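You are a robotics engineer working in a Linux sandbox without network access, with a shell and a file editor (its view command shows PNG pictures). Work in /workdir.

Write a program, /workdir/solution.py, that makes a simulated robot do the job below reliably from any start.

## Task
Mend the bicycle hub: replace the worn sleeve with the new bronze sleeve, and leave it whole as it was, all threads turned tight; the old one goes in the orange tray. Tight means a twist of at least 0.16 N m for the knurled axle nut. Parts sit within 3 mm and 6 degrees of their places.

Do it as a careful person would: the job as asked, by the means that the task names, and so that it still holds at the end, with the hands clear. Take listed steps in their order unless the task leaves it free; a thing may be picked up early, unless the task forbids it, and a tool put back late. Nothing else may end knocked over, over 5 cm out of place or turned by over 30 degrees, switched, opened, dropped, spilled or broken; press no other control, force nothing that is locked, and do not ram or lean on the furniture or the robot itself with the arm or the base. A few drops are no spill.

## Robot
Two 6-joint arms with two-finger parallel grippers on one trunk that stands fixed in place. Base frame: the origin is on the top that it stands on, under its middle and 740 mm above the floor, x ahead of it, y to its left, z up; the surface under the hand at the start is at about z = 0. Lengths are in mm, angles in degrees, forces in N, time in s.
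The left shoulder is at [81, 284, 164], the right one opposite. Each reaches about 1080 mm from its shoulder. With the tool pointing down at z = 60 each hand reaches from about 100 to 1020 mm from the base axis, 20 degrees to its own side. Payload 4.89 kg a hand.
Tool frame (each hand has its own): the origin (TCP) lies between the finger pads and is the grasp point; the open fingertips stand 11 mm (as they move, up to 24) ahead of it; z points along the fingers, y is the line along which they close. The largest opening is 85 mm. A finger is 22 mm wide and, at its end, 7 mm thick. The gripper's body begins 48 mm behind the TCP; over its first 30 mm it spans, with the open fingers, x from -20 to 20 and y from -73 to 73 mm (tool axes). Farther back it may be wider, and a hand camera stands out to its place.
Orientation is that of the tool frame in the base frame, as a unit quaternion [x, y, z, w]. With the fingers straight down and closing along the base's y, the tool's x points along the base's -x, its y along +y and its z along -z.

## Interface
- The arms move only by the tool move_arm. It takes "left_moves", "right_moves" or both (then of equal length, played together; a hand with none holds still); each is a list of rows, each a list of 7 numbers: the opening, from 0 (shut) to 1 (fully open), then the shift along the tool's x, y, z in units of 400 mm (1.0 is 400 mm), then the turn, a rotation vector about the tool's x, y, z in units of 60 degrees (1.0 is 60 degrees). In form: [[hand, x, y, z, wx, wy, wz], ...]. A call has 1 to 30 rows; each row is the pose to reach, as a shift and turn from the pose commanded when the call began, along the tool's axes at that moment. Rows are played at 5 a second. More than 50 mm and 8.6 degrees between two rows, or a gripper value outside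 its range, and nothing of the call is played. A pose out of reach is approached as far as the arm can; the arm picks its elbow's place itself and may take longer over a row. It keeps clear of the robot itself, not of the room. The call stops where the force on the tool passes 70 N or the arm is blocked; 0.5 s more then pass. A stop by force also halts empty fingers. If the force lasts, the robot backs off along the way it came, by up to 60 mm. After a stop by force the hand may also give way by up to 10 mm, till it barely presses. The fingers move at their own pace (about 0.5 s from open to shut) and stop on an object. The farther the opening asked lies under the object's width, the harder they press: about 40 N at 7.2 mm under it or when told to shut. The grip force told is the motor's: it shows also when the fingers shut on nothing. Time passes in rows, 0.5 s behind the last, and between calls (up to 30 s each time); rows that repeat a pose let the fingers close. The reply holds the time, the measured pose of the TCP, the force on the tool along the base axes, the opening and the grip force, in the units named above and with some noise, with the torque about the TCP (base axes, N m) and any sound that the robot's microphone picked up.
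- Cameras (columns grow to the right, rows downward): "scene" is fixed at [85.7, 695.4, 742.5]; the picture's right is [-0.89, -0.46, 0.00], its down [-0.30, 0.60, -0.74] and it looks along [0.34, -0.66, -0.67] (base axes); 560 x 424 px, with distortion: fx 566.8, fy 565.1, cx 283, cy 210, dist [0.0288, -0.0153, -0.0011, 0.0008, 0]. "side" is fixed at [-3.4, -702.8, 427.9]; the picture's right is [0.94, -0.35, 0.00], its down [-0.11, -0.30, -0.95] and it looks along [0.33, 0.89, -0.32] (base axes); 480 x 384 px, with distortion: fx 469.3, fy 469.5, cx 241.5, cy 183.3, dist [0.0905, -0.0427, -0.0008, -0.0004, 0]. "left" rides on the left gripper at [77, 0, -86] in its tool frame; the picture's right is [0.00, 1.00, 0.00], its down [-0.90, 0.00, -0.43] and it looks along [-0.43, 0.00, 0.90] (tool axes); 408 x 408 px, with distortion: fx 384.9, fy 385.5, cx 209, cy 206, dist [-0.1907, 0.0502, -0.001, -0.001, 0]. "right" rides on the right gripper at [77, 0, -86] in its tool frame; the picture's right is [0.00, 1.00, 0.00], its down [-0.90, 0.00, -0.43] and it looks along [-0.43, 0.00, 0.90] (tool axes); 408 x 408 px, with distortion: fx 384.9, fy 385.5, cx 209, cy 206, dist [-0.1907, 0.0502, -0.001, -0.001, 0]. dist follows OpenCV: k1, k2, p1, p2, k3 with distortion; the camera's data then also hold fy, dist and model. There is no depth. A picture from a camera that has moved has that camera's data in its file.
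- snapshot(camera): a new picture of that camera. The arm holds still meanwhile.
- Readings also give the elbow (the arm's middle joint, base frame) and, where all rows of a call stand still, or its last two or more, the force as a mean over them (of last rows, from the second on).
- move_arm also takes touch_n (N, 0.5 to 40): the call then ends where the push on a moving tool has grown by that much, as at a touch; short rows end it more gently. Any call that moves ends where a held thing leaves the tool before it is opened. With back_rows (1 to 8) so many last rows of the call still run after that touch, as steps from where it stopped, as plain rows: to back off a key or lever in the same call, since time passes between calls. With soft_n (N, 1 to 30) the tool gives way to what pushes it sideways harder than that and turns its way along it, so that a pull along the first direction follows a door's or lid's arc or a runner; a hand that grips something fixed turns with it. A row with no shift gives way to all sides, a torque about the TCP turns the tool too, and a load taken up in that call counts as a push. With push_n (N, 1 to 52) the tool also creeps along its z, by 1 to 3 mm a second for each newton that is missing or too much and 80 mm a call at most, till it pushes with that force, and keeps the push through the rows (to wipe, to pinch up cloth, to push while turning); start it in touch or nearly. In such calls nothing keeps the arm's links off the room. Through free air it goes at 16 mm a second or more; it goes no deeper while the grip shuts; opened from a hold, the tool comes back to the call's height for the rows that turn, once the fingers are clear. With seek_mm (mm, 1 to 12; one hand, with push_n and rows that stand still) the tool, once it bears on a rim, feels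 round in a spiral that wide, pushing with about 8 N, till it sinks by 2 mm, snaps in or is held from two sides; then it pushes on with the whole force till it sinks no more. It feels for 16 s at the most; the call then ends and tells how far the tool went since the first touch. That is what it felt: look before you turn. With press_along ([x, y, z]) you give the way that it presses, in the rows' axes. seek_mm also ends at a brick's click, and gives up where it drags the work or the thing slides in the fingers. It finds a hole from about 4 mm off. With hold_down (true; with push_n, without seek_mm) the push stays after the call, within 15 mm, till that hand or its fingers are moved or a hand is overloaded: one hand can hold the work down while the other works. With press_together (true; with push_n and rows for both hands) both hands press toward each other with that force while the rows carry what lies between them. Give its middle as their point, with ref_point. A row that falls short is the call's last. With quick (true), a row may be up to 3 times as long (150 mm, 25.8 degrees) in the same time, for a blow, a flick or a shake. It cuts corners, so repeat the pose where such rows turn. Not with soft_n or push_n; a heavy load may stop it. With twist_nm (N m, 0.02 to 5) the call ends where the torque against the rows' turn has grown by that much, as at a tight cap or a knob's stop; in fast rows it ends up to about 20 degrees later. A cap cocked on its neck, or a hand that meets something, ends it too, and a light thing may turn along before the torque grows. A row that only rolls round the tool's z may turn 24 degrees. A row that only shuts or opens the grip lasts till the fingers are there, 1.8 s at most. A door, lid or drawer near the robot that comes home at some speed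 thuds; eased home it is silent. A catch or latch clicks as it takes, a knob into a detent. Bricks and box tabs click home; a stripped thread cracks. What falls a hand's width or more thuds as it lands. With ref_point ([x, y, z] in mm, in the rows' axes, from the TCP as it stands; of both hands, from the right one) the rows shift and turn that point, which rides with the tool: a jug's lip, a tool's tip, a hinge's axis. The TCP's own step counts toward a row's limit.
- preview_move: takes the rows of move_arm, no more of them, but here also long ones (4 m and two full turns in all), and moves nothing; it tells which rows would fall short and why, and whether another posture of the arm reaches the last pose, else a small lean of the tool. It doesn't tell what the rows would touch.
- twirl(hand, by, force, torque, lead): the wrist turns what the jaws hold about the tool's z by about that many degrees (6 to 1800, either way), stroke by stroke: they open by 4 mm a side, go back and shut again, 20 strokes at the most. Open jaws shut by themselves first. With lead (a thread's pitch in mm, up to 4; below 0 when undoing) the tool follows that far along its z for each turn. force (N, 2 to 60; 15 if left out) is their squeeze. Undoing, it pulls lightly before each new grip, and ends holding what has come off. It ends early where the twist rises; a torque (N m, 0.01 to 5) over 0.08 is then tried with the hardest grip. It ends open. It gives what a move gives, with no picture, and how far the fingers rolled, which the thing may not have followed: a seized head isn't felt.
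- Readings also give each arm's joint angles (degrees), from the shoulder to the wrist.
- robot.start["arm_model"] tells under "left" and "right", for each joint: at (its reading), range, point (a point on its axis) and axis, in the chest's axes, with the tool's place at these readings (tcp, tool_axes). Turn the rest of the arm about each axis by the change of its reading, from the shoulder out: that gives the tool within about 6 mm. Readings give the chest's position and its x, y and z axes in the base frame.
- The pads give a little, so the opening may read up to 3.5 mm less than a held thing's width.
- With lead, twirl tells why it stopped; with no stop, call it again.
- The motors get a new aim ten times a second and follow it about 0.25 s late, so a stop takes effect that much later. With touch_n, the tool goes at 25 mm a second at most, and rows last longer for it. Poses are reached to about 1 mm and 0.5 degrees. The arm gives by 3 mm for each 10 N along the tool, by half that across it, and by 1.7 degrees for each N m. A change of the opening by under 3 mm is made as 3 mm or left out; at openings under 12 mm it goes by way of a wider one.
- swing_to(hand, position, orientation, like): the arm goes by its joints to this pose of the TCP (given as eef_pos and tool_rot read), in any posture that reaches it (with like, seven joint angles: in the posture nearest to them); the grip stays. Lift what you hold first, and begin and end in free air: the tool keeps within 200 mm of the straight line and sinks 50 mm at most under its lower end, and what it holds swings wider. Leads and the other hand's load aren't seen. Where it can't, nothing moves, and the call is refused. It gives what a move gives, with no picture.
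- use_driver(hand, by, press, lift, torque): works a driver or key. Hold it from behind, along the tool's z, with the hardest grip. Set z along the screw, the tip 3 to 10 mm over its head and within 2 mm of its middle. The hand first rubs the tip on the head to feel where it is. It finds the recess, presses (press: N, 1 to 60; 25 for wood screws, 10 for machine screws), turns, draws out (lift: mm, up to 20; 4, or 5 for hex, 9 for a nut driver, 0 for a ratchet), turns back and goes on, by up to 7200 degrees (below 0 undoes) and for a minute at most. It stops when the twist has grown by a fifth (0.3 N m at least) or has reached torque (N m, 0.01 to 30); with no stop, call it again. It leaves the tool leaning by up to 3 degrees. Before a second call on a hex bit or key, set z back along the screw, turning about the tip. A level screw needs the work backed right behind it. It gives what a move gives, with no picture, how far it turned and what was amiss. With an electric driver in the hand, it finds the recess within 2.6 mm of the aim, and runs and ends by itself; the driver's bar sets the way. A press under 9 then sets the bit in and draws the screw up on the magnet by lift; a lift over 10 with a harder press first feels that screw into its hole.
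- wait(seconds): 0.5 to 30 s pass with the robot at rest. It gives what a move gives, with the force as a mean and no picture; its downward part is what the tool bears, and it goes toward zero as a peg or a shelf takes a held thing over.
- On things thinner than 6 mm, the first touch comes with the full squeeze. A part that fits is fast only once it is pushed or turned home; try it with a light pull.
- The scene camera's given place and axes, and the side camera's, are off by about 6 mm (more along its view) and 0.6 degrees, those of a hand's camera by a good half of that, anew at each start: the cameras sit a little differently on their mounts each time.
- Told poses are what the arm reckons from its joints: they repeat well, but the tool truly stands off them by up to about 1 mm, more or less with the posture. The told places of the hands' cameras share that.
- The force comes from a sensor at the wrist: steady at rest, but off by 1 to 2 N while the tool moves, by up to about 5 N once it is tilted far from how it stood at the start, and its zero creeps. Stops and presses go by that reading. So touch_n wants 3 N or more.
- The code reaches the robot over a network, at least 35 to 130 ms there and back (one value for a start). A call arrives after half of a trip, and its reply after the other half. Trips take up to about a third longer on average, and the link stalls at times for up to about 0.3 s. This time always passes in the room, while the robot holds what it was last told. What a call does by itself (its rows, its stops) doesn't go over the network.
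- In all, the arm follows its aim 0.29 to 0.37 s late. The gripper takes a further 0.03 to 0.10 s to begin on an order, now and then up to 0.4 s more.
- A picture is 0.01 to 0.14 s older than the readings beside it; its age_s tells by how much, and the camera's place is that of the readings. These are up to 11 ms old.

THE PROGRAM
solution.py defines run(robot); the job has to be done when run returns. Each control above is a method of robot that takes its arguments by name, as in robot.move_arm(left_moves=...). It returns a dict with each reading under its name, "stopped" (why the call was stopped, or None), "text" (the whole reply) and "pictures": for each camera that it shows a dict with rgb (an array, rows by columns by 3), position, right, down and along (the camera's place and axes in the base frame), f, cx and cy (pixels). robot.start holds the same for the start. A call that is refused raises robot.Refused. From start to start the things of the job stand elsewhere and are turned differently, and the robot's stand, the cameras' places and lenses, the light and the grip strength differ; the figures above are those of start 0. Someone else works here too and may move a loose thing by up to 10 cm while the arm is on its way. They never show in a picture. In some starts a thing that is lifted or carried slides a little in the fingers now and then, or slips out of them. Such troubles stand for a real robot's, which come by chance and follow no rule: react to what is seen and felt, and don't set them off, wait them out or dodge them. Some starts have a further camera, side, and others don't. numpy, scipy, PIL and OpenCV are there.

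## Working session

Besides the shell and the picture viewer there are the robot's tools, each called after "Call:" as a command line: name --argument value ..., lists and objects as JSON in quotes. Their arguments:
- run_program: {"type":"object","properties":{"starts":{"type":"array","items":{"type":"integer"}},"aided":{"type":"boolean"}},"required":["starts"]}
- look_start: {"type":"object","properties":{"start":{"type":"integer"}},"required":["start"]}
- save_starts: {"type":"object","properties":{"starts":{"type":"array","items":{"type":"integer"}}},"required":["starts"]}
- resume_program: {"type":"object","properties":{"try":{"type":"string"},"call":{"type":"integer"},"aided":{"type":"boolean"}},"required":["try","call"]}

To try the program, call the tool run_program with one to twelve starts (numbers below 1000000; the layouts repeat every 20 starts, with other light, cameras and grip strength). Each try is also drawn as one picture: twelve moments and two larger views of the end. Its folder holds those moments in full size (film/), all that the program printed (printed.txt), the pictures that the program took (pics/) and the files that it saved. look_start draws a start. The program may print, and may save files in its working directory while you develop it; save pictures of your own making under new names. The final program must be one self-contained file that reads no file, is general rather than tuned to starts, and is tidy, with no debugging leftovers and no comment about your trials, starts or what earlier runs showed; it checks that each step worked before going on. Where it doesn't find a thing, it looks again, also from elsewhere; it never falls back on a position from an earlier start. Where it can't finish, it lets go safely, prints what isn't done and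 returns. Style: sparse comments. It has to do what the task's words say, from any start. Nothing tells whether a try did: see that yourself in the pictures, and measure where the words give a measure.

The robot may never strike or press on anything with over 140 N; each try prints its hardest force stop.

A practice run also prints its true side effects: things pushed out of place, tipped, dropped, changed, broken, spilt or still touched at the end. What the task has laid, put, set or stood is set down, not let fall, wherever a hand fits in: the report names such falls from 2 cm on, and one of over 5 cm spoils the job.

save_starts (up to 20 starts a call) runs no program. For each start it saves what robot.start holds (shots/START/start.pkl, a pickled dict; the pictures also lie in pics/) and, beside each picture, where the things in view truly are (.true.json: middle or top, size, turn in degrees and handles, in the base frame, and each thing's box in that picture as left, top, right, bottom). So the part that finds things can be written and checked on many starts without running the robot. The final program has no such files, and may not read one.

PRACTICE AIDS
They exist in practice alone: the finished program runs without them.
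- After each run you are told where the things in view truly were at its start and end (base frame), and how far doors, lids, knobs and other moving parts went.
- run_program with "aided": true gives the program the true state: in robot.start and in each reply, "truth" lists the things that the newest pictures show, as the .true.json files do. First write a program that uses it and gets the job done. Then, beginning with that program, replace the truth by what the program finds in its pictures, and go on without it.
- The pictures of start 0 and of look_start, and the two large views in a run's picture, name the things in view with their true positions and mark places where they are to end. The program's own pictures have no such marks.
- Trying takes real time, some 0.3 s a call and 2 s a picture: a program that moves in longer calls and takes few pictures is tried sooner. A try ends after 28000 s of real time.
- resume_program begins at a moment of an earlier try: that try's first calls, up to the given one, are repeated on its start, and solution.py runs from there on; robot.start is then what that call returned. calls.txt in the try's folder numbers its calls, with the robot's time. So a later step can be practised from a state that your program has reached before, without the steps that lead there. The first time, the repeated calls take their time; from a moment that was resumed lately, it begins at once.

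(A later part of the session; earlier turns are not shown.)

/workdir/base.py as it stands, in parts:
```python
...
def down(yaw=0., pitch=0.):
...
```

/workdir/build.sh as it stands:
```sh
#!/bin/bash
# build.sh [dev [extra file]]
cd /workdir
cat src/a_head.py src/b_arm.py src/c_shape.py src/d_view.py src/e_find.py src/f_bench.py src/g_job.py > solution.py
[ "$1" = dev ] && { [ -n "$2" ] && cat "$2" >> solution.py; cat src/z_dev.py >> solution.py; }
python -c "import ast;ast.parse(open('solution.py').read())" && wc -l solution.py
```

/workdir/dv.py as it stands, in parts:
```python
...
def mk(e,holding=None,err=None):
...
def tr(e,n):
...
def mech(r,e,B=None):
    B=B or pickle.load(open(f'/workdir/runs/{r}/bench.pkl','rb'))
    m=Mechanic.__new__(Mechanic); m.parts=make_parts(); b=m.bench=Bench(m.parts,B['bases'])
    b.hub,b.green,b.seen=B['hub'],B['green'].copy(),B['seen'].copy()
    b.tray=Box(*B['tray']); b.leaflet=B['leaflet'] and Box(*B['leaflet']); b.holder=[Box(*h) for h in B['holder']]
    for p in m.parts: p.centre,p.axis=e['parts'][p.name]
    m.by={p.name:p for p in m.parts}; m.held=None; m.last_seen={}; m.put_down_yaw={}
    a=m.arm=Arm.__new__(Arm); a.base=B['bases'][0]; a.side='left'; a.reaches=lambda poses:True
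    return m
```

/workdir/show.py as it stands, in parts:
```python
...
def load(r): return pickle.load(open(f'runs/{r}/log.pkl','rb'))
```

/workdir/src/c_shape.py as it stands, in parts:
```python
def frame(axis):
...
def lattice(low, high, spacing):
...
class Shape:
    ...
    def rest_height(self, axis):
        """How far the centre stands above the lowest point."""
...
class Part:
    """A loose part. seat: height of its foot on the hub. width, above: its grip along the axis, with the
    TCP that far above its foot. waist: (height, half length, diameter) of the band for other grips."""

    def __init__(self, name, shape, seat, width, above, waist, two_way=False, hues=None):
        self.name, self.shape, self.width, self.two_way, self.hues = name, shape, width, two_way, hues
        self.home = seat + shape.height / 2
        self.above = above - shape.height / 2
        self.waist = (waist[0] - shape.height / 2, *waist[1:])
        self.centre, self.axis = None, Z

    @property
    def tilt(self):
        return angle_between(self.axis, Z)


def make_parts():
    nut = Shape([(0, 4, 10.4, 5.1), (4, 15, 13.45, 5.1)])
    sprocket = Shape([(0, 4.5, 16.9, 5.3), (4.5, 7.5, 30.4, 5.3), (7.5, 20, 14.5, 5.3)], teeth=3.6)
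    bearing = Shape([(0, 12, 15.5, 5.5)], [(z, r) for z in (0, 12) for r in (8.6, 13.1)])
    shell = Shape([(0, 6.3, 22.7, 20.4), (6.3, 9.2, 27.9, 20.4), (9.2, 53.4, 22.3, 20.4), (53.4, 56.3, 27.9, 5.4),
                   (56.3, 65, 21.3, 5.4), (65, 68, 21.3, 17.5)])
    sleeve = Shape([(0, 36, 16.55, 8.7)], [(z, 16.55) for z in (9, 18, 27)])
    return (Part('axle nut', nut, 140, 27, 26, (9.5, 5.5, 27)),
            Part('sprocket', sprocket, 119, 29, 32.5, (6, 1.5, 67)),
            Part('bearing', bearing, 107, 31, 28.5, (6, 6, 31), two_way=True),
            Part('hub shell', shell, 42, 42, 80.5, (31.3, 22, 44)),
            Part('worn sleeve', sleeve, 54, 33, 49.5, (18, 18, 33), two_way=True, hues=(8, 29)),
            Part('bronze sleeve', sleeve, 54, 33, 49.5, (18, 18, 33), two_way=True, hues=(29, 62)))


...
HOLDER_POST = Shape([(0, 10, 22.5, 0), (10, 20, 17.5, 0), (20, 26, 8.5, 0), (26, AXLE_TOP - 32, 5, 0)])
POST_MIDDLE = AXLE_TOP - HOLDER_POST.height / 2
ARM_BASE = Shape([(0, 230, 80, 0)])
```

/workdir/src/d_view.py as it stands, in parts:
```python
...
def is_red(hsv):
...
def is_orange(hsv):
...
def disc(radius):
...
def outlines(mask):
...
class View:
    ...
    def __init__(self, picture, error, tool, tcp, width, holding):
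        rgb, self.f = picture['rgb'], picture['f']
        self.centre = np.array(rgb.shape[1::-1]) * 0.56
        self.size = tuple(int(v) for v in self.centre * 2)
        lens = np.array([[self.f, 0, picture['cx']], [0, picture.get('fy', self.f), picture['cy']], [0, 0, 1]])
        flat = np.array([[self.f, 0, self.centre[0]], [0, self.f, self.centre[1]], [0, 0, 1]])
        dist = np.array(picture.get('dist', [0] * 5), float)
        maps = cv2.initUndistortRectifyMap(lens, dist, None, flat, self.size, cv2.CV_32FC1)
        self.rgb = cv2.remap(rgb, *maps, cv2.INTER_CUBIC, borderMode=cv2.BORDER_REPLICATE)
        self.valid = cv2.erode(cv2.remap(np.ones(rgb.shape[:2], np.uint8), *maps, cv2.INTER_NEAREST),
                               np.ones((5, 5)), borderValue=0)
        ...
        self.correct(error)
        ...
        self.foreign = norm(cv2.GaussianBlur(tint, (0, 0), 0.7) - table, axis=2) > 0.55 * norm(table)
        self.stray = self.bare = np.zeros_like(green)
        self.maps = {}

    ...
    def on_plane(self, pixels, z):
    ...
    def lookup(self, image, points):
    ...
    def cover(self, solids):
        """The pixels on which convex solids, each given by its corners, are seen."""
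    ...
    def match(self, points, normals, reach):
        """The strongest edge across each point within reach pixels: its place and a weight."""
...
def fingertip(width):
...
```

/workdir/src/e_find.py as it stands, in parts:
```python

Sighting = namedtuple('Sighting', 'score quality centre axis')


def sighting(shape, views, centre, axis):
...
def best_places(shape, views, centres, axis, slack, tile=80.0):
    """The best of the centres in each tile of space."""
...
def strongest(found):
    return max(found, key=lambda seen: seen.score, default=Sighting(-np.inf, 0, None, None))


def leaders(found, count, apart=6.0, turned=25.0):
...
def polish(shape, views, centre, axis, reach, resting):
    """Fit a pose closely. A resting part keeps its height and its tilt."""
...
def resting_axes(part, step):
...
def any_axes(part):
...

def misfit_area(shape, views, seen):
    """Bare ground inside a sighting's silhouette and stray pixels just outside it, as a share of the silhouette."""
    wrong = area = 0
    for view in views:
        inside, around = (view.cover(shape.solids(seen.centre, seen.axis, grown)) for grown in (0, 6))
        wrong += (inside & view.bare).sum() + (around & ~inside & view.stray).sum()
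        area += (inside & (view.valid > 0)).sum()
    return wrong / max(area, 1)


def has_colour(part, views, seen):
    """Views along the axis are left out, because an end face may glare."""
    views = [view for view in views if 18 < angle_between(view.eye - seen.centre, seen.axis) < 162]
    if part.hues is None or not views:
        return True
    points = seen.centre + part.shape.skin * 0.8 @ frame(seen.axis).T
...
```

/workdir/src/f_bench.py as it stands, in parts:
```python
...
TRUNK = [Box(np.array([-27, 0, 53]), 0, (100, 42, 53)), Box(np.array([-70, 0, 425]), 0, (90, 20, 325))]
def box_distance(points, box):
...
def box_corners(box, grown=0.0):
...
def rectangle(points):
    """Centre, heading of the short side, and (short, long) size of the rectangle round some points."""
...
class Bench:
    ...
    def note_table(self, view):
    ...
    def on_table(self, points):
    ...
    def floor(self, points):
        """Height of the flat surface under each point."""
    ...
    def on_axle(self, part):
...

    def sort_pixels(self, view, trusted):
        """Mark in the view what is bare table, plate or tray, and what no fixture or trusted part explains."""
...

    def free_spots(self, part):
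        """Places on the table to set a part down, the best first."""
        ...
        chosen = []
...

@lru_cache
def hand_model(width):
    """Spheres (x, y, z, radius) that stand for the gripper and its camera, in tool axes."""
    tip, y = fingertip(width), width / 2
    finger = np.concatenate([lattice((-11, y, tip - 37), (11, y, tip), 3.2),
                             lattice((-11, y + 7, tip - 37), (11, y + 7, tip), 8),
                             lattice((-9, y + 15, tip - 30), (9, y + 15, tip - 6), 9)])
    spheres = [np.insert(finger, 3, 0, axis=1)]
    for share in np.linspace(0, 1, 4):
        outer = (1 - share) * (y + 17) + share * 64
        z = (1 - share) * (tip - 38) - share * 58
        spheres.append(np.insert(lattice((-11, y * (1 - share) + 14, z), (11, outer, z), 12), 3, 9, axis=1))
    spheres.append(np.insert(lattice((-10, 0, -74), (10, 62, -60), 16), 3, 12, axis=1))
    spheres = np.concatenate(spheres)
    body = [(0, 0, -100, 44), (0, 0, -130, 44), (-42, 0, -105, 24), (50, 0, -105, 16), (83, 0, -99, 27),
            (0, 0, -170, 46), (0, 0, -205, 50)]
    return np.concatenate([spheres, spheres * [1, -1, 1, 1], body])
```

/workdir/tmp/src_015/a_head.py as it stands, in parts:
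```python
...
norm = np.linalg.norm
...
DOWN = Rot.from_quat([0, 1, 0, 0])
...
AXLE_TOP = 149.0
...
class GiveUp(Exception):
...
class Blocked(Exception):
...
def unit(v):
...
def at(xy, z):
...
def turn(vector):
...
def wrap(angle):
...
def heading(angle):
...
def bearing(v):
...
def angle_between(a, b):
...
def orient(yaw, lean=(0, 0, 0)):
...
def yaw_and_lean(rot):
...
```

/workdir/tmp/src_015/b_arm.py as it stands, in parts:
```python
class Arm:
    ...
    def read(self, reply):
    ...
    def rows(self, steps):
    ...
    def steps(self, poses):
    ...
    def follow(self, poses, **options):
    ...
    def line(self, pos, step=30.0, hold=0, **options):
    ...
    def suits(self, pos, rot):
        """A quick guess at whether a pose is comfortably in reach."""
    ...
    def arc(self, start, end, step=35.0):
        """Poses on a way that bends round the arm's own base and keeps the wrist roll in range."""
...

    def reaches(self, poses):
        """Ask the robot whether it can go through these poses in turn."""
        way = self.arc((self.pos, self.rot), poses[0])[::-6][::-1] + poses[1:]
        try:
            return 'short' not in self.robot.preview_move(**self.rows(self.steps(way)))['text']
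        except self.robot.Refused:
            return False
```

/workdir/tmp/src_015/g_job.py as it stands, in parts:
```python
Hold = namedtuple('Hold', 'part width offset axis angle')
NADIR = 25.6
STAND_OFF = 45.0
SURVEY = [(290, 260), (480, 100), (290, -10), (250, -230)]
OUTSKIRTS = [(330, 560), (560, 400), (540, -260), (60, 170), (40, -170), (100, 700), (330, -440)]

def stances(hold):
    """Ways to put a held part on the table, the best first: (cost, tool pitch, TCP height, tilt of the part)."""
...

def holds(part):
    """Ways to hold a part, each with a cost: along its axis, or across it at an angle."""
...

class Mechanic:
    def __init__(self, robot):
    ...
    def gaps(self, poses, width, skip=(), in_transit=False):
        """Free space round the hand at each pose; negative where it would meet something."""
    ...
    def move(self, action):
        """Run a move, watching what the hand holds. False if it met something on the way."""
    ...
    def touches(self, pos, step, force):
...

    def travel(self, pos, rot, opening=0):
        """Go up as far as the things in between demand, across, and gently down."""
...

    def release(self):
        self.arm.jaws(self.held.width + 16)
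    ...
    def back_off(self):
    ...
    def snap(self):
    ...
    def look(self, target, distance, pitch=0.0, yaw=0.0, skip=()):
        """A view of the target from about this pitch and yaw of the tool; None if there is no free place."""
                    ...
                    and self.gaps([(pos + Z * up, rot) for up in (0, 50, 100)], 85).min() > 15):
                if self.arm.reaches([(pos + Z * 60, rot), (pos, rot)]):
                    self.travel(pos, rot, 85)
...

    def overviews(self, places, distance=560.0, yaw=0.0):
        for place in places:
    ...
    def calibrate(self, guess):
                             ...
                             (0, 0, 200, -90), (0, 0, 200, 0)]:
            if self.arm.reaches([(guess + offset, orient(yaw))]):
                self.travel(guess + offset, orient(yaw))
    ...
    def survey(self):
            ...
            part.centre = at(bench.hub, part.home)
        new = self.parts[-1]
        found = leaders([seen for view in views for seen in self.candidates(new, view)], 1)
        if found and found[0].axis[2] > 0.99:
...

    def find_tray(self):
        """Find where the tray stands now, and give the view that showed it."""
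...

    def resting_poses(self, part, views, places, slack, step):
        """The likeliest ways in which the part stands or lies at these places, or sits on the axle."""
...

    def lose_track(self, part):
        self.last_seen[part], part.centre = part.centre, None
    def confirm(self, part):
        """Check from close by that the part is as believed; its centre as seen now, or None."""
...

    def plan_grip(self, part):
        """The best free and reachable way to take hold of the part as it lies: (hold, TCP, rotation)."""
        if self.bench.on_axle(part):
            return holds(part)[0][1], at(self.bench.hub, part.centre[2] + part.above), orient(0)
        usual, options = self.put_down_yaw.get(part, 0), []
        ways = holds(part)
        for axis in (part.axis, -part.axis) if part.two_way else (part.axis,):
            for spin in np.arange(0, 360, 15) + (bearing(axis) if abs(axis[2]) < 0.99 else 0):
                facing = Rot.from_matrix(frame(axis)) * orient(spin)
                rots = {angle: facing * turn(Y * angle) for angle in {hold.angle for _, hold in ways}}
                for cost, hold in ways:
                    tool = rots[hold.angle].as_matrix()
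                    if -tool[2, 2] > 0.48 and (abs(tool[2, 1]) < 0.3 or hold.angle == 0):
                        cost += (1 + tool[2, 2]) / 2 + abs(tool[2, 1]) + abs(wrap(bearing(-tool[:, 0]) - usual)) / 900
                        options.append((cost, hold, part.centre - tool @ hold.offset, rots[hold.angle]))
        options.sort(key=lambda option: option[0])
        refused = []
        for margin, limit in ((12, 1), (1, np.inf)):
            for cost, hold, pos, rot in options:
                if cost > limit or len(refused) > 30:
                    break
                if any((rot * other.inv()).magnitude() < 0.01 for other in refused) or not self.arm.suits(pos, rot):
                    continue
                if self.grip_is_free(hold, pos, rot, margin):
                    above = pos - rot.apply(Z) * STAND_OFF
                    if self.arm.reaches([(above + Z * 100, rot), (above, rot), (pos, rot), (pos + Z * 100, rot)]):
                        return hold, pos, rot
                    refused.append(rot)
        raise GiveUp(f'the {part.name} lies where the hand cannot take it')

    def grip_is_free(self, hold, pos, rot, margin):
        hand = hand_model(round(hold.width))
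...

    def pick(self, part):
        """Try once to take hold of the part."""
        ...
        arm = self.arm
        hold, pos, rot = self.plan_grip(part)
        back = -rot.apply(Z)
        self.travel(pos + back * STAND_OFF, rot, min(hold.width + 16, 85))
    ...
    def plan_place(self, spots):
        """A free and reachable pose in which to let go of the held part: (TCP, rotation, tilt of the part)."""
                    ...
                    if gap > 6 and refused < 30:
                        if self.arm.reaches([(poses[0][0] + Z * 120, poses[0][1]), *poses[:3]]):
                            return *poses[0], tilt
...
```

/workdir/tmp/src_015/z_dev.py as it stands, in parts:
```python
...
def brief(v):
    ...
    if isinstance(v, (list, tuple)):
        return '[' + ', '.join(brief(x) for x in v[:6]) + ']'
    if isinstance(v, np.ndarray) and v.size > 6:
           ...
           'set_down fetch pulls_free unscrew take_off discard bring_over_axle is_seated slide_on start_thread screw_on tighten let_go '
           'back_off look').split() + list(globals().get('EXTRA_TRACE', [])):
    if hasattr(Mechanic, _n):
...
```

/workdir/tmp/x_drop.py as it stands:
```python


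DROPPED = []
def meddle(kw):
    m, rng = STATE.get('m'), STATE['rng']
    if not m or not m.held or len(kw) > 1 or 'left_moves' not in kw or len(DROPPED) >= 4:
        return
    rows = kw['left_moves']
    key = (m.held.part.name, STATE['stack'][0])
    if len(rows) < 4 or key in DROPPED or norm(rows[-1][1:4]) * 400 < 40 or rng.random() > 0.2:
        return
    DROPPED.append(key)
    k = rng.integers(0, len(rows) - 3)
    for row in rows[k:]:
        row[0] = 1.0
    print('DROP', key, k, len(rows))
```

```bash
cd /workdir && python - <<'E'
def sub(f,old,new,cnt=1):
    s=open(f).read(); assert old in s,(f,old); open(f,'w').write(s.replace(old,new,cnt))
def between(f,a,b,new):
    s=open(f).read(); i=s.index(a); j=s.index(b,i) if b else len(s); open(f,'w').write(s[:i]+new+s[j:])
G='src/g_job.py'
# parts: least edge quality of a true sighting
sub('src/c_shape.py',"""    TCP that far above its foot. waist: (height, half length, diameter) of the band for other grips.\"\"\"

    def __init__(self, name, shape, seat, width, above, waist, two_way=False, hues=None):
        self.name, self.shape, self.width, self.two_way, self.hues = name, shape, width, two_way, hues
""","""    TCP that far above its foot. waist: (height, half length, diameter) of the band for other grips.
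    sure: the share of its edges that a picture has to confirm.\"\"\"

    def __init__(self, name, shape, seat, width, above, waist, sure, two_way=False, hues=None):
        self.name, self.shape, self.width, self.sure, self.two_way, self.hues = name, shape, width, sure, two_way, hues
""")
between('src/c_shape.py',"    return (Part('axle nut'","\n\nSTACK =","""    return (Part('axle nut', nut, 140, 27, 26, (9.5, 5.5, 27), 0.5),
            Part('sprocket', sprocket, 119, 29, 32.5, (6, 1.5, 67), 0.19),
            Part('bearing', bearing, 107, 31, 28.5, (6, 6, 31), 0.55, two_way=True),
            Part('hub shell', shell, 42, 42, 80.5, (31.3, 22, 44), 0.26),
            Part('worn sleeve', sleeve, 54, 33, 49.5, (18, 18, 33), 0.5, two_way=True, hues=(8, 29)),
            Part('bronze sleeve', sleeve, 54, 33, 49.5, (18, 18, 33), 0.5, two_way=True, hues=(29, 62)))
""")
sub('src/d_view.py',"self.stray = self.bare = np.zeros_like(green)","self.stray = self.bare = self.empty = np.zeros_like(green)")
between('src/e_find.py',"def misfit_area(","def has_colour(",'''def misfit_area(shape, views, seen):
    """Bare ground inside a sighting's silhouette and stray pixels just outside it, as a share of the silhouette."""
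    wrong = area = 0
    for view in views:
        inside, border, around = (view.cover(shape.solids(seen.centre, seen.axis, grown)) for grown in (0, 1.5, 6))
        wrong += (inside & view.bare).sum() + (around & ~border & view.stray).sum()
        area += (inside & (view.valid > 0)).sum()
    return wrong / max(area, 1)


def occupied(views, points):
    return ~np.any([view.lookup(view.empty, points) for view in views], axis=0)


''')
between('src/f_bench.py',"    def sort_pixels(","    def free_spots",'''    def sort_pixels(self, view, sought, trusted):
        """Mark in the view what is bare table, plate or tray, and what no fixture or trusted part explains."""
        solids = [box_corners(box, 3) for box in TRUNK + self.holder[2:]]
        solids += HOLDER_POST.solids(self.hub + Z * POST_MIDDLE, Z, 2)
        for base in self.bases:
            solids += ARM_BASE.solids(at(base, ARM_BASE.height / 2), Z)
        for part in trusted:
            solids += part.shape.solids(part.centre, part.axis, 2)
        if self.leaflet:
            corners = box_corners(self.leaflet)
            solids.append(corners + np.outer(corners[:, 2] * 0.45, heading(self.leaflet.yaw)))
        unexplained = (view.valid > 0) & ~view.cover(solids)
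        painted = view.cover(box_corners(box, 5) for box in self.holder) & is_red(view.hsv)
        painted |= view.cover([box_corners(self.tray, 5)]) & (is_red(view.hsv) | is_orange(view.hsv))
        if sought.hues and sought.hues[0] < 20:
            unexplained &= ~painted
        scale, bare = view.f / view.eye[2], painted | ~view.foreign
        stray = cv2.morphologyEx(np.uint8(unexplained & ~bare), cv2.MORPH_OPEN, disc(2 * scale))
        view.stray = cv2.drawContours(stray, outlines(stray), -1, 1, -1) > 0
        view.bare = unexplained & bare & ~view.stray
        view.empty = cv2.erode(np.uint8(view.bare), disc(9 * scale)) > 0

    def strays(self, view, smallest, largest):
        """Where the unexplained things of about these lengths stand on the table."""
        for outline in outlines(view.stray):
            middle, _, size = rectangle(view.on_plane(outline[:, 0], 15))
            if size[0] > 7 and smallest < size[1] < largest and self.on_table(middle[None])[0]:
                yield at(middle, 15)

''')
# arm: ways through several stops
between('src/b_arm.py',"    def reaches(self","\n\n\n" if False else None,'''    def reaches(self, stops, poses=()):
        """Ask the robot whether it can go in arcs from stop to stop, and then straight through the poses."""
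        way = []
        for start, end in zip([(self.pos, self.rot), *stops], stops):
            way += self.arc(start, end)[::-5][::-1]
        try:
            return 'short' not in self.robot.preview_move(**self.rows(self.steps([*way, *poses])))['text']
        except self.robot.Refused:
            return False


''')
sub(G,"STAND_OFF = 45.0\n","STAND_OFF = 45.0\nREST = np.array([280.0, 260.0, 400.0]), DOWN\n")
between(G,"    def travel(self","    def release(self",'''    def reaches(self, poses):
        return self.arm.reaches([REST, poses[0]], poses[1:])

    def crossing(self, pos, rot, width):
        """The ends of the lowest free arc from above the hand to above a pose; None if there is none."""
        arm = self.arm
        for height in np.arange(np.clip(max(arm.pos[2], pos[2]), 0 if self.held else 120, 320), 480, 6):
            ends = [(at(p, max(p[2], height)), r) for p, r in ((arm.pos, arm.rot), (pos, rot))]
            if self.gaps(ends[:1] + arm.arc(*ends, 20), width, in_transit=True).min() > 11:
                return ends if arm.reaches(ends) else None
        return None

    def travel(self, pos, rot, opening=0):
        """Go up as far as the things in between demand, across, and gently down."""
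        arm = self.arm
        ends = self.crossing(pos, rot, max(arm.width, opening))
        if ends is None:
            self.withdraw()
            ends = self.crossing(pos, rot, max(arm.width, opening))
        if ends is None:
            raise Blocked('there is no free way for the hand')
        if ends[0][0][2] > arm.pos[2] + 0.5:
            self.line(ends[0][0], 20)
        arm.opening = opening or arm.opening
        self.sweep(*ends[1])
        clear = max(pos[2], 210 + (self.held.offset[2] if self.held else 0))
        if arm.pos[2] > clear + 0.5:
            self.line(at(pos, clear), 20)
        if arm.pos[2] > pos[2] + 0.5:
            self.line(pos, 10, touch_n=10)

    def sweep(self, pos, rot):
        arm = self.arm
        if not self.move(lambda: arm.follow(arm.arc((arm.pos, arm.rot), (pos, rot), 30))):
            raise Blocked('the hand was stopped on its way')

    def withdraw(self):
        self.move(lambda: self.arm.line(at(self.arm.pos, max(self.arm.pos[2], 330)), 20))
        self.sweep(*REST)

''')
between(G,"                if self.arm.reaches([(pos + Z * 60, rot), (pos, rot)]):","    def overviews",'''                if self.reaches([(pos + Z * 60, rot), (pos, rot)]):
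                    try:
                        self.travel(pos, rot, 85)
                        return self.snap()
                    except Blocked:
                        self.back_off()
                        refused += 6
                refused += 1
                if refused > 15:
                    break
        return None

''')
sub(G,"self.arm.reaches([(guess + offset, orient(yaw))])","self.reaches([(guess + offset, orient(yaw))])")
sub(G,"self.arm.reaches([(above + Z * 100","self.reaches([(above + Z * 100")
sub(G,"self.arm.reaches([(poses[0][0] + Z * 120","self.reaches([(poses[0][0] + Z * 120")
between(G,"        new = self.parts[-1]\n","    def find_tray",'''        self.last_seen[self.parts[-1]] = bench.hub
        self.locate(self.parts[-1], views)

''')
between(G,"    def resting_poses(","    def lose_track",'''    def resting_poses(self, part, views, middle, reach, slack):
        """The likeliest ways in which the part stands or lies near middle, or sits on the axle."""
        bench, shape = self.bench, part.shape
        loose = [other for other in self.parts if not bench.on_axle(other)]
        places = lattice(at(middle, 0) - [reach, reach, 0], at(middle, 0) + [reach, reach, 0], 1.7 * slack)
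        found = []
        for axis in resting_axes(part, 12):
            centres = places + np.outer(bench.floor(places) + shape.rest_height(axis), Z)
            centres = centres[occupied(views, centres) & (bench.distance(centres, loose) > 3)]
            if len(centres):
                found += best_places(shape, views, centres, axis, slack)
        found = [polish(shape, views, s.centre, s.axis, 1.5 * slack, True) for s in leaders(found, 8)]
        if norm((middle - bench.hub)[:2]) < reach + 20:
            centres = bench.hub + np.outer(np.arange(part.home - 1, AXLE_TOP + shape.height / 2 + 3, 0.5), Z)
            seen = strongest(best_places(shape, views, centres, Z, 0.7, 25))
            found.append(polish(shape, views, seen.centre, Z, 1, True))
        return [seen for seen in found if self.plausible(part, views, seen)]

    def leaning_poses(self, part, views, middle, reach, slack):
        """The likeliest poses of any tilt near middle, propped on whatever is there."""
        shape = part.shape
        centres = lattice(middle - reach, middle + reach, 1.7 * slack)
        centres = centres[occupied(views, centres) & (centres[:, 2] > shape.rest_height(Z) * 0.7)]
        gap = np.minimum(self.bench.distance(centres), centres[:, 2])
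        centres = centres[(gap > -6) & (gap < shape.radius + 6)]
        if not len(centres):
            return []
        found = [s for axis in any_axes(part) for s in best_places(shape, views, centres, axis, slack, 60)]
        found = [polish(shape, views, s.centre, s.axis, 3, False) for s in leaders(found, 14)]
        return [seen for seen in found if self.plausible(part, views, seen)]

    def plausible(self, part, views, seen):
        """Whether a sighting has the part's colour and outline, and stands clear of table, holder and hub."""
        points = seen.centre + part.shape.skin @ frame(seen.axis).T
        loose = [other for other in self.parts if not self.bench.on_axle(other)]
        gap = min(self.bench.distance(points, loose).min(), points[:, 2].min())
        return (seen.quality > part.sure / 2 and gap > -4.5 and has_colour(part, views, seen)
                and misfit_area(part.shape, views, seen) < 0.4)

    def sorted_views(self, part, views, thorough):
        """A thorough search does not count on the loose parts being where they were left."""
        trusted = [other for other in self.parts
                   if self.bench.on_axle(other) or other.centre is not None and not thorough]
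        for view in filter(None, views):
            self.bench.sort_pixels(view, part, trusted)
            yield view

    def candidates(self, part, view, thorough):
        """Unexplained things of about the part's size in a view from afar, the nearest to its last place first."""
        self.bench.note_table(view)
        size = np.hypot(2 * part.shape.radius, part.shape.height)
        found = self.bench.strays(*self.sorted_views(part, [view], thorough), size / 3, size + (70 if thorough else 25))
        return sorted(found, key=lambda place: norm(place - self.last_seen[part]))

    def guesses(self, part, views, thorough):
        """Places worth a closer look: near where the part was last, round the hub, then farther and farther."""
        hub, last, yaw = self.bench.hub, self.last_seen[part], -90 * thorough
        for view in views:
            yield from self.candidates(part, view, thorough)
        if norm((last - hub)[:2]) < 12:
            yield at(hub, part.home)
        for view in self.overviews([last], 430, yaw):
            yield from self.candidates(part, view, thorough)
        if thorough or box_distance(at(last, 15), self.bench.tray) < 40:
            found = self.resting_poses(part, list(self.sorted_views(part, self.find_tray(), thorough)),
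                                       self.bench.tray.centre, 55, 2.0)
            yield from (seen.centre for seen in leaders(found, 1))
        if thorough or norm((last - hub)[:2]) < 130:
            views = [self.look(hub + Z * 85, 330, yaw=y + yaw / 2, skip=self.parts) for y in (80, -40, -160)]
            views = list(self.sorted_views(part, views, thorough))
            if views:
                found = self.resting_poses(part, views, hub, 85, 2.0)
                found += self.leaning_poses(part, views, hub + Z * 95, np.array([85, 95, 90]), 2.0)
                yield from (seen.centre for seen in leaders(found, 3, apart=20, turned=180))
            for view in views:
                yield from self.candidates(part, view, thorough)
        for view in self.overviews(sorted(SURVEY + OUTSKIRTS, key=lambda place: norm(place - last[:2])), yaw=yaw):
            yield from self.candidates(part, view, thorough)

    def identify(self, part, views, place):
        """The part's pose near a place in close views, unless another loose part fits better there."""
        best = strongest(self.resting_poses(part, views, place, 30, 1.2))
        if best.quality < max(0.45, part.sure + 0.2):
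            leaning = strongest(self.leaning_poses(part, views, place, np.array([20, 20, 18]), 1.5))
            if 0.85 * leaning.score > best.score and leaders([leaning, best], 2, 3, 6)[1:]:
                best = leaning
        for rival in self.parts:
            if best.quality and best.centre[2] < 50 and rival is not part and not self.bench.on_axle(rival):
                other = strongest(self.resting_poses(rival, views, best.centre, 8, 1.2))
                if other.score > best.score and other.quality > rival.sure:
                    return NOTHING
        return best

    def inspect(self, part, place, thorough):
        """Look closely from two sides, and take the pose if it is this part."""
        self.inspections += 1
        distance = 165 + 1.2 * max(part.shape.height, 2 * part.shape.radius)
        views = [self.look(place, distance, yaw=y + 35 * (self.inspections % 3), skip=self.parts) for y in (-130, -20)]
        views = list(self.sorted_views(part, views, thorough))
        best = self.identify(part, views, place) if views else NOTHING
        if best.quality > part.sure * (0.75 if thorough else 1):
            part.centre, part.axis = best.centre, best.axis * (-1 if part.two_way and best.axis[2] < 0 else 1)
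        return part.centre is not None

    def locate(self, part, views=()):
        for thorough in (False, True):
            tried = []
            for place in self.guesses(part, () if thorough else views, thorough):
                if sum(norm(place - other) < 15 for other in tried) < 1 + thorough:
                    tried.append(place)
                    if self.inspect(part, place, thorough):
                        return
        raise GiveUp(f'the {part.name} was not found')

''')
sub('src/e_find.py',"Sighting = namedtuple('Sighting', 'score quality centre axis')\n","Sighting = namedtuple('Sighting', 'score quality centre axis')\nNOTHING = Sighting(0, 0, np.zeros(3), Z)\n")
sub('src/e_find.py',"default=Sighting(-np.inf, 0, None, None)","default=NOTHING")
E
cat > tmp/bench_inspect.py <<'E'
exec(open('dv.py').read())
import re
for r in sys.argv[1:]:
    txt=open(f'runs/{r}/log.txt').read().splitlines(); L=load(r); B=pickle.load(open(f'runs/{r}/bench.pkl','rb'))
    cur=None; seenkeys={}
    for l in txt:
        m_=re.match(r' *> inspect \[<(.*?) None .*?> ?,(?: S\(.*? q\S+)? \[(.*?)\]',l)
        if m_: cur=[m_.group(1),np.array(m_.group(2).split(),float),[]]
        m_=re.match(r' *#\d+ PIC (\d+)',l)
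        if m_ and cur: cur[2].append(int(m_.group(1)))
        if cur and re.match(r' *[<!] inspect',l):
            name,g,I=cur; cur=None
            if not I: continue
            e=L[I[0]]; m=mech(r,e,B); p=m.by[name]
            t=tr(L[I[-1]],name) or tr(e,name); true=t and norm(np.array(t['centre'])-g)<35
            key=(name,t['tilt'] if true else tuple(np.round(g/40))); seenkeys[key]=seenkeys.get(key,0)+1
            if seenkeys[key]>1: continue
            t0=time.time()
            views=list(m.sorted_views(p,[mk(L[i]) for i in I],False)); s=m.identify(p,views,g)
            ok=s.quality>p.sure
            good=(ok and true and norm(s.centre-t['centre'])<2.5) or (not ok and not true)
            print('  ' if good else '!!',r,I[0],f'{name:13s}',f'TRUE t{t["tilt"]}' if true else f'false {np.round(g)}',f'q{s.quality:.2f}',s.quality and f'm{misfit_area(p.shape,views,s):.2f} t{angle_between(s.axis,Z):.0f}'+(f' e{norm(s.centre-t["centre"]):.1f}' if true else ''),f'{time.time()-t0:.0f}s',flush=True)
E
export OMP_NUM_THREADS=1 OPENBLAS_NUM_THREADS=1
(timeout 500 python tmp/bench_inspect.py 013_start0 013_start4 013_start10 015_start1 015_start11 015_start12 015_start13 015_start14 > tmp/o0.txt 2>&1 &
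timeout 500 python tmp/bench_inspect.py 015_start15 015_start16 015_start17 015_start18 015_start19 015_start2 015_start3 > tmp/o1.txt 2>&1; wait); cat tmp/o0.txt tmp/o1.txt | sed 's/_start/_/; s/  \+/ /g' | grep -v "false.*q0.00" | paste - - | cut -c1-200
```

```text
 013_0 14 hub shell TRUE t90 q0.47 m0.09 t90 e1.2 7s	 013_0 23 hub shell TRUE t0 q0.59 m0.01 t0 e0.4 5s
 013_0 37 bronze sleeve TRUE t2 q0.72 m0.01 t0 e1.1 1s	 013_4 20 bronze sleeve TRUE t90 q0.85 m0.01 t90 e1.7 4s
 013_4 32 bronze sleeve TRUE t180 q0.84 m0.05 t0 e0.8 4s	 013_4 46 bearing TRUE t0 q0.92 m0.14 t0 e1.7 3s
 013_10 20 bronze sleeve TRUE t0 q0.83 m0.04 t0 e0.2 6s	 013_10 33 sprocket TRUE t0 q0.25 m0.16 t0 e0.2 7s
 015_1 21 hub shell TRUE t34 q0.52 m0.04 t34 e1.1 20s	 015_1 35 bronze sleeve TRUE t0 q0.79 m0.12 t0 e1.1 4s
 015_11 23 hub shell TRUE t32 q0.44 m0.10 t32 e1.0 19s	 015_11 35 bronze sleeve TRUE t0 q0.84 m0.01 t0 e1.1 4s
 015_12 14 sprocket TRUE t180 q0.25 m0.12 t180 e0.7 8s	 015_12 18 sprocket TRUE t0 q0.30 m0.16 t0 e1.0 9s
 015_12 29 hub shell TRUE t0 q0.50 m0.03 t0 e0.6 5s	 015_12 37 worn sleeve TRUE t90 q0.81 m0.02 t90 e1.0 6s
 015_12 74 worn sleeve TRUE t180 q0.80 m0.04 t0 e0.4 5s	 015_12 82 bronze sleeve TRUE t0 q0.84 m0.02 t0 e0.4 5s
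 015_13 25 hub shell false [190. 22. 38.] q0.17 m0.07 t0 21s	 015_15 16 bearing false [292. 187. 26.] q0.49 m0.26 t90 7s
 015_16 16 bearing TRUE t0 q0.95 m0.15 t0 e0.9 3s	 015_16 28 worn sleeve TRUE t0 q0.70 m0.00 t0 e1.6 5s
 015_17 25 bronze sleeve TRUE t0 q0.81 m0.01 t0 e0.8 4s	 015_17 33 hub shell TRUE t0 q0.62 m0.01 t0 e0.7 6s
 015_17 40 hub shell TRUE t90 q0.28 m0.27 t90 e0.4 15s	 015_17 68 axle nut TRUE t180 q0.77 m0.16 t180 e1.1 2s
!! 015_17 84 axle nut false [383. 90. 8.] q0.73 m0.18 t180 2s	 015_18 28 bronze sleeve TRUE t90 q0.78 m0.10 t90 e1.4 6s
 015_18 32 bronze sleeve TRUE t0 q0.75 m0.04 t0 e1.1 5s	 015_18 46 bearing TRUE t0 q0.78 m0.19 t0 e2.1 2s
 015_19 18 hub shell TRUE t90 q0.43 m0.03 t90 e0.5 16s	 015_19 22 hub shell TRUE t0 q0.52 m0.02 t0 e0.3 5s
 015_19 33 worn sleeve TRUE t1 q0.66 m0.01 t0 e1.1 5s	 015_19 42 bronze sleeve TRUE t0 q0.85 m0.03 t0 e0.6 5s
 015_2 28 bronze sleeve TRUE t90 q0.86 m0.02 t90 e0.6 5s	!! 015_2 32 bronze sleeve false [198. -72. 18.] q0.84 m0.02 t0 5s
 015_2 41 hub shell TRUE t180 q0.44 m0.02 t180 e0.6 18s	 015_2 49 hub shell TRUE t90 q0.35 m0.23 t90 e1.3 16s
 015_3 19 axle nut false [361. 99. 13.] q0.44 m0.21 t90 7s	
```

```bash
cd /workdir && cat > ed.py <<'E'
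def sub(f,old,new,cnt=1):
    s=open(f).read(); assert old in s,(f,old); open(f,'w').write(s.replace(old,new,cnt))
def between(f,a,b,new):
    s=open(f).read(); i=s.index(a); j=s.index(b,i) if b else len(s); open(f,'w').write(s[:i]+new+s[j:])
G='src/g_job.py'
E
python - <<'E'
exec(open('ed.py').read())
sub(G,"        if best.quality > part.sure * (0.75 if thorough else 1):\n","""        lenient = thorough and all(view.lookup(view.stray, best.centre) for view in views)
        if best.quality > part.sure * (0.7 if lenient else 1):
""")
between(G,"def holds(part):","class Mechanic",'''@lru_cache
def holds(part):
    """Ways to hold a part, each with a cost: along its axis, across it at an angle, or by its end faces."""
    found = [(0.0, Hold(part, part.width, Z * part.above, -Z, 0))]
    middle, half, width = part.waist
    for angle in np.outer([15, 25, 35, 45, 55, 65, 90, 115, 125, 135, 145, 155, 180], [1, -1]).ravel():
        axis = turn(-Y * angle).apply(-Z)
        for along in (0, -6.5, 6.5) if half > 15 else (0,):
            for depth, aside in [(d, a) for d in (12, 8, 5, 3) for a in (0, 3, -3, 6, -6, 8, -8)]:
                offset = X * aside + Z * (fingertip(width) - depth) - axis * (middle + along)
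                hold = Hold(part, width, offset, axis, angle)
                skin = offset + part.shape.skin @ frame(axis).T
                on_pad = (np.abs(skin[:, 0]) < 13) & (skin[:, 2] < fingertip(width) + 2)
                if (np.abs(skin[on_pad, 1]) > width / 2 + 1.5).any() or skin[:, 2].min() < -40:
                    continue
                ways = stances(hold)
                if ways:
                    found.append((1 + ways[0][0] + 2 / depth + abs(aside) / 25, hold))
    width = part.shape.height
    for depth in (6, 0, -5):
        hold = Hold(part, width, Z * (fingertip(width) - depth), Y, 90)
        found += [(6 - depth / 10, hold)] if stances(hold) else []
    return found


''')
between(G,"    def plan_grip(","    def grip_is_free",'''    def plan_grip(self, part):
        """The best free and reachable way to take hold of the part as it lies: (hold, TCP, rotation) or None."""
        if self.bench.on_axle(part):
            return holds(part)[0][1], at(self.bench.hub, part.centre[2] + part.above), orient(0)
        usual, options = self.put_down_yaw.get(part, 0), []
        turns = {tuple(hold.axis): frame(-hold.axis).T for _, hold in holds(part)}
        for axis in (part.axis, -part.axis) if part.two_way else (part.axis,):
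            for spin in np.arange(0, 360, 15) + (bearing(axis) if abs(axis[2]) < 0.99 else 0):
                facing = frame(axis) @ orient(spin).as_matrix()
                for cost, hold in holds(part):
                    tool = facing @ turns[tuple(hold.axis)]
                    if -tool[2, 2] > 0.48 and (abs(tool[2, 1]) < 0.3 or hold.angle == 0):
                        cost += (1 + tool[2, 2]) / 2 + abs(tool[2, 1]) + abs(wrap(bearing(-tool[:, 0]) - usual)) / 900
                        options.append((cost, hold, part.centre - tool @ hold.offset, tool))
        options.sort(key=lambda option: option[0])
        refused = []
        for margin, limit in ((12, 1), (1, np.inf)):
            for cost, hold, pos, tool in options:
                if cost > limit or len(refused) > 30:
                    break
                rot = Rot.from_matrix(tool)
                if any(np.allclose(tool, other) for other in refused) or not self.arm.suits(pos, rot):
                    continue
                if self.grip_is_free(hold, pos, rot, margin):
                    above = pos - rot.apply(Z) * STAND_OFF
                    if self.reaches([(above + Z * 100, rot), (above, rot), (pos, rot), (pos + Z * 100, rot)]):
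                        return hold, pos, rot
                    refused.append(tool)
        return None

''')
sub(G,"""        hold, pos, rot = self.plan_grip(part)
""","""        plan = self.plan_grip(part)
        if plan is None:
            self.lose_track(part)
            return
        hold, pos, rot = plan
""")
E
sed -i 's/a.reaches=lambda poses:True/a.reaches=lambda *a:True/' dv.py
cat > tmp/mc.py <<'E'
exec(open('dv.py').read())
seed=int(sys.argv[1]); rng=np.random.default_rng(seed); N=int(sys.argv[2])
R=['013_start0','013_start4','015_start12','015_start16','015_start17','015_start19','015_start2','015_start1']
S=[]
for r in R:
    L=load(r); B=pickle.load(open(f'runs/{r}/bench.pkl','rb'))
    st=[{'parts':e['parts']} for e in L if e['tag'].endswith('gauge') and e['held'] and sum(c is None for c,a in e['parts'].values())==1]
    S.append((r,B,st)); del L
fails=[]
for k in range(N):
    r,B,st=S[rng.integers(len(S))]; e=st[rng.integers(len(st))]; m=mech(r,e,B); b=m.bench
    p=[q for q in m.parts if q.centre is None][0]
    axes=resting_axes(p,5); mode=rng.choice([0,1,2,2]); axis=Z if mode==0 else -Z if (mode==1 and not p.two_way) else axes[-1-rng.integers(30)] if len(axes)>2 else -Z
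    h=p.shape.rest_height(axis); skin=p.shape.skin@frame(axis).T
    gap=lambda c:b.distance(c+skin).min()
    while True:
        c=at(b.hub+heading(rng.uniform(0,360))*rng.uniform(40,220),0); c[2]=h+b.floor(c[None])[0]
        if gap(c)>-.5 and c[0]>60: break
    d=heading(bearing(axis)+rng.choice([90,-90])) if abs(axis[2])<.5 else heading(rng.uniform(0,360))
    for s in range(60):
        if gap(c+d*2)<0 or b.floor((c+d*2)[None])[0]!=b.floor(c[None])[0] or (c+d*2)[0]<30: break
        c=c+d*2
    p.centre,p.axis=c,axis; seq=[]; t0=time.time(); c0,a0=c,axis
    for step in range(6):
        plan=m.plan_grip(p)
        if not plan: seq.append('NOGRIP'); break
        hold,pos,rot=plan
        if hold.angle==0: seq.append('ok'); break
        m.held=hold; p.centre=None
        try: pos,rot,tilt=m.plan_place(b.free_spots(p))
        except GiveUp: seq.append('NOPLACE'); break
        m.held=None; seq.append(f'{"E" if abs(hold.axis[1])>.5 else hold.angle}>{tilt}')
        p.centre=pos+rot.apply(hold.offset); a=rot.apply(hold.axis)
        p.axis=Z if tilt<80 else -Z if tilt==180 else unit(at(a,0))
        if p.two_way and p.axis[2]<0: p.axis=Z
        p.centre[2]=p.shape.rest_height(p.axis)
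    print('  ' if seq[-1]=='ok' else '!!',r,f'{p.name:13s}',np.round(c0-b.hub),f't{angle_between(a0,Z):.0f} b{bearing(a0):.0f}','touch' if s<59 else '',*seq,f'{time.time()-t0:.0f}s',flush=True)
    if seq[-1]!='ok': fails.append((r,e,p.name,c0,a0))
    pickle.dump(fails,open(f'tmp/mc{seed}.pkl','wb'))
E
export OMP_NUM_THREADS=1 OPENBLAS_NUM_THREADS=1
(timeout 400 python tmp/mc.py 0 70 > tmp/o0.txt 2>&1 & timeout 400 python tmp/mc.py 1 70 > tmp/o1.txt 2>&1; wait); cat tmp/o0.txt tmp/o1.txt | wc -l; cat tmp/o0.txt tmp/o1.txt | sed 's/_start/_/; s/  \+/ /g' | grep "^!!\|E>\|nut.*t180\|Error\|line" | cut -c1-150
```

```text
140
 015_19 axle nut [-28. 144. 8.] t180 b-180 -125>90 -45>7 ok 2s
!! 015_2 axle nut [-40. 21. 18.] t180 b-180 touch NOGRIP 10s
 015_12 bronze sleeve [159. -65. 17.] t90 b70 touch E>90 65>7 ok 21s
 013_0 bronze sleeve [ 74. 100. 17.] t90 b125 touch E>90 -45>0 ok 12s
 015_16 bearing [-183. -89. 16.] t90 b175 touch E>90 -55>14 ok 6s
 013_0 bearing [-159. -151. 16.] t90 b65 E>90 -35>14 ok 5s
!! 013_4 axle nut [-60. 38. 13.] t90 b-40 touch NOGRIP 1s
 015_17 bearing [-96. 249. 16.] t90 b65 E>90 -55>14 ok 2s
!! 013_0 axle nut [-33. 78. 13.] t90 b-10 touch NOGRIP 1s
 013_0 axle nut [ 30. -219. 13.] t90 b-10 E>90 -45>7 ok 3s
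 015_2 bearing [239. -64. 15.] t90 b100 touch E>90 -55>14 ok 6s
 015_19 axle nut [101. 125. 13.] t90 b-40 touch E>90 -45>7 ok 2s
 015_19 axle nut [ 34. 247. 8.] t180 b-180 -125>90 -45>7 ok 2s
 015_19 axle nut [-114. -187. 8.] t180 b-180 -125>90 -45>7 ok 2s
 013_4 bronze sleeve [ -48. -184. 17.] t90 b70 touch E>90 65>7 ok 19s
 015_12 axle nut [ 6. -116. 8.] t180 b-180 touch 180>180 -125>90 55>0 ok 2s
 015_1 axle nut [ 233. -151. 8.] t180 b-180 touch 180>180 -125>90 -35>7 ok 4s
!! 013_4 axle nut [ 0. 63. 23.] t90 b-15 touch NOGRIP 3s
 015_17 axle nut [-59. 59. 13.] t90 b-60 touch E>90 65>7 ok 2s
!! 015_1 axle nut [182. 159. 13.] t90 b-85 NOGRIP 2s
!! 015_16 axle nut [ -16. -216. 13.] t90 b-45 touch NOGRIP 1s
!! 015_2 bearing [ -13. -172. 16.] t90 b165 touch NOGRIP 5s
!! 015_1 bearing [-143. 189. 6.] t0 b0 touch NOGRIP 3s
 015_12 bronze sleeve [168. -25. 17.] t90 b90 touch E>90 65>7 ok 19s
 013_4 axle nut [-191. 162. 8.] t180 b-180 -125>90 45>7 ok 2s
!! 015_1 worn sleeve [-108. 16. 17.] t90 b85 touch NOGRIP 10s
 015_12 bearing [59. 24. 16.] t90 b140 touch E>90 -65>90 -45>14 ok 3s
!! 013_0 axle nut [25. 78. 8.] t180 b-180 touch NOGRIP 2s
```

```bash
cd /workdir && python - <<'E'
exec(open('ed.py').read())
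sub(G,"""        if plan is None:
            self.lose_track(part)
            return
""","""        if plan is None:
            self.drag(part)
            return
""")
sub(G,"    def pick(self, part):",'''    def plan_drag(self, part):
        """Where to set the shut fingertips on a part, and the shift towards free space: (TCP, rotation, shift)."""
        skin = part.centre + part.shape.skin @ frame(part.axis).T
        top = skin[skin[:, 2] > skin[:, 2].max() - 1.5].mean(axis=0)

        def room(shift):
            gaps = [self.bench.distance(skin + shift * share, [part]).min() for share in (0.15, 0.5, 1)]
            return 4 * min(*gaps, 0) + min(gaps[-1], 40) + abs(shift @ part.axis) / 10

        refused = 0
        for shift in sorted((heading(bearing(part.axis) + a) * 35 for a in range(0, 360, 30)), key=room)[:-4:-1]:
            for pitch in (0, 20, -20, 40, -40):
                for yaw in sorted(range(-180, 180, 15), key=abs):
                    rot = orient(yaw) * turn(Y * pitch)
                    pos = top - rot.apply(Z * fingertip(0) - X * 11 * np.sign(pitch))
                    poses = [(p, rot) for p in (pos + Z * 100, pos + Z * 40, pos, pos + shift, pos + shift + Z * 50)]
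                    if refused < 15 and self.arm.suits(pos, rot) and self.gaps(poses, 0, [part]).min() > 2:
                        if self.reaches(poses):
                            return pos, rot, shift
                        refused += 1
        return None

    def drag(self, part):
        """Draw a part that cannot be gripped out of its corner, under a light press of the fingertips."""
        arm, plan = self.arm, self.plan_drag(part)
        if plan:
            pos, rot, shift = plan
            self.travel(pos + Z * 30, rot, 0.1)
            self.touches(pos + Z * 2, 3, 4)
            press = {'push_n': 3, 'press_along': rot.inv().apply(-Z).tolist()}
            arm.line(arm.pos, hold=4, **press)
            arm.line(arm.pos + shift, 3, **press)
            self.line(arm.pos + Z * 45, 10)
        self.lose_track(part)

    def pick(self, part):''')
sub('src/z_dev.py',"'back_off look')","'back_off look identify drag plan_drag withdraw')")
sub('src/z_dev.py',"""        return '[' + ', '.join(brief(x) for x in v[:6]) + ']'""","""        if len(v) == 6 and isinstance(v[0], Part):
            return 'parts'
        return '[' + ', '.join(brief(x) for x in v[:6]) + ']'""")
sub('tmp/x_drop.py',"""    for row in rows[k:]:
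        row[0] = 1.0
""","""    for row in rows[k:]:
        row[0] = 1.0
    del rows[k + 3:]
""")
E
cat > tmp/mc2.py <<'E'
exec(open('dv.py').read())
for s in (0,1):
    for r,e,n,c,a in pickle.load(open(f'tmp/mc{s}.pkl','rb')):
        m=mech(r,e); p=m.by[n]; p.centre,p.axis=c,a; seq=[]
        for k in range(3):
            pl=m.plan_drag(p)
            if not pl: seq.append('nodrag'); break
            seq.append(f'yaw/lean {np.round(yaw_and_lean(pl[1])[0])} {np.round(angle_between(pl[1].apply(Z),-Z))} shift {np.round(pl[2])}')
            p.centre=p.centre+pl[2]; p.centre[2]=p.shape.rest_height(a)+m.bench.floor(p.centre[None])[0]
            if m.plan_grip(p): seq.append('GRIP'); break
        print(r,n,np.round(c),np.round(c-m.bench.hub),np.round(a,1),seq,flush=True)
r=(orient(0)*turn(Y*20)); print(r.apply(X*11),r.apply(-X*11))
E
OMP_NUM_THREADS=1 timeout 400 python tmp/mc2.py | sed 's/  \+/ /g'; ./build.sh dev tmp/x_drop.py
```

```text
015_start2 axle nut [260. 69. 18.] [-40. 21. 18.] [-0. -0. -1.] ['yaw/lean 165.0 40.0 shift [-35. -0. 0.]', 'GRIP']
013_start4 axle nut [191. 185. 13.] [-60. 38. 13.] [ 0.8 -0.6 0. ] ['yaw/lean -150.0 40.0 shift [-34. 6. 0.]', 'GRIP']
013_start0 axle nut [217. 224. 13.] [-33. 78. 13.] [ 1. -0.2 0. ] ['yaw/lean 30.0 40.0 shift [-12. 33. 0.]', 'GRIP']
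013_start4 axle nut [251. 209. 23.] [ 0. 63. 23.] [ 1. -0.3 0. ] ['yaw/lean 60.0 20.0 shift [-9. 34. 0.]', 'GRIP']
015_start1 axle nut [432. 306. 13.] [182. 159. 13.] [ 0.1 -1. 0. ] ['yaw/lean 0.0 0.0 shift [-35. -3. 0.]', 'GRIP']
015_start16 axle nut [233. -69. 13.] [ -16. -216. 13.] [ 0.7 -0.7 0. ] ['yaw/lean 0.0 0.0 shift [-9. 34. 0.]', 'GRIP']
015_start2 bearing [ 287. -125. 16.] [ -13. -172. 16.] [-1. 0.3 0. ] ['yaw/lean 0.0 0.0 shift [-9. 34. 0.]', 'GRIP']
015_start1 bearing [106. 336. 6.] [-143. 189. 6.] [0. 0. 1.] ['nodrag']
015_start1 worn sleeve [141. 163. 17.] [-108. 16. 17.] [0.1 1. 0. ] ['nodrag']
013_start0 axle nut [274. 224. 8.] [25. 78. 8.] [-0. -0. -1.] ['yaw/lean 15.0 20.0 shift [ 0. 35. 0.]', 'GRIP']
[-10.3 0. 3.8] [10.3 0. -3.8]
1706 solution.py
```

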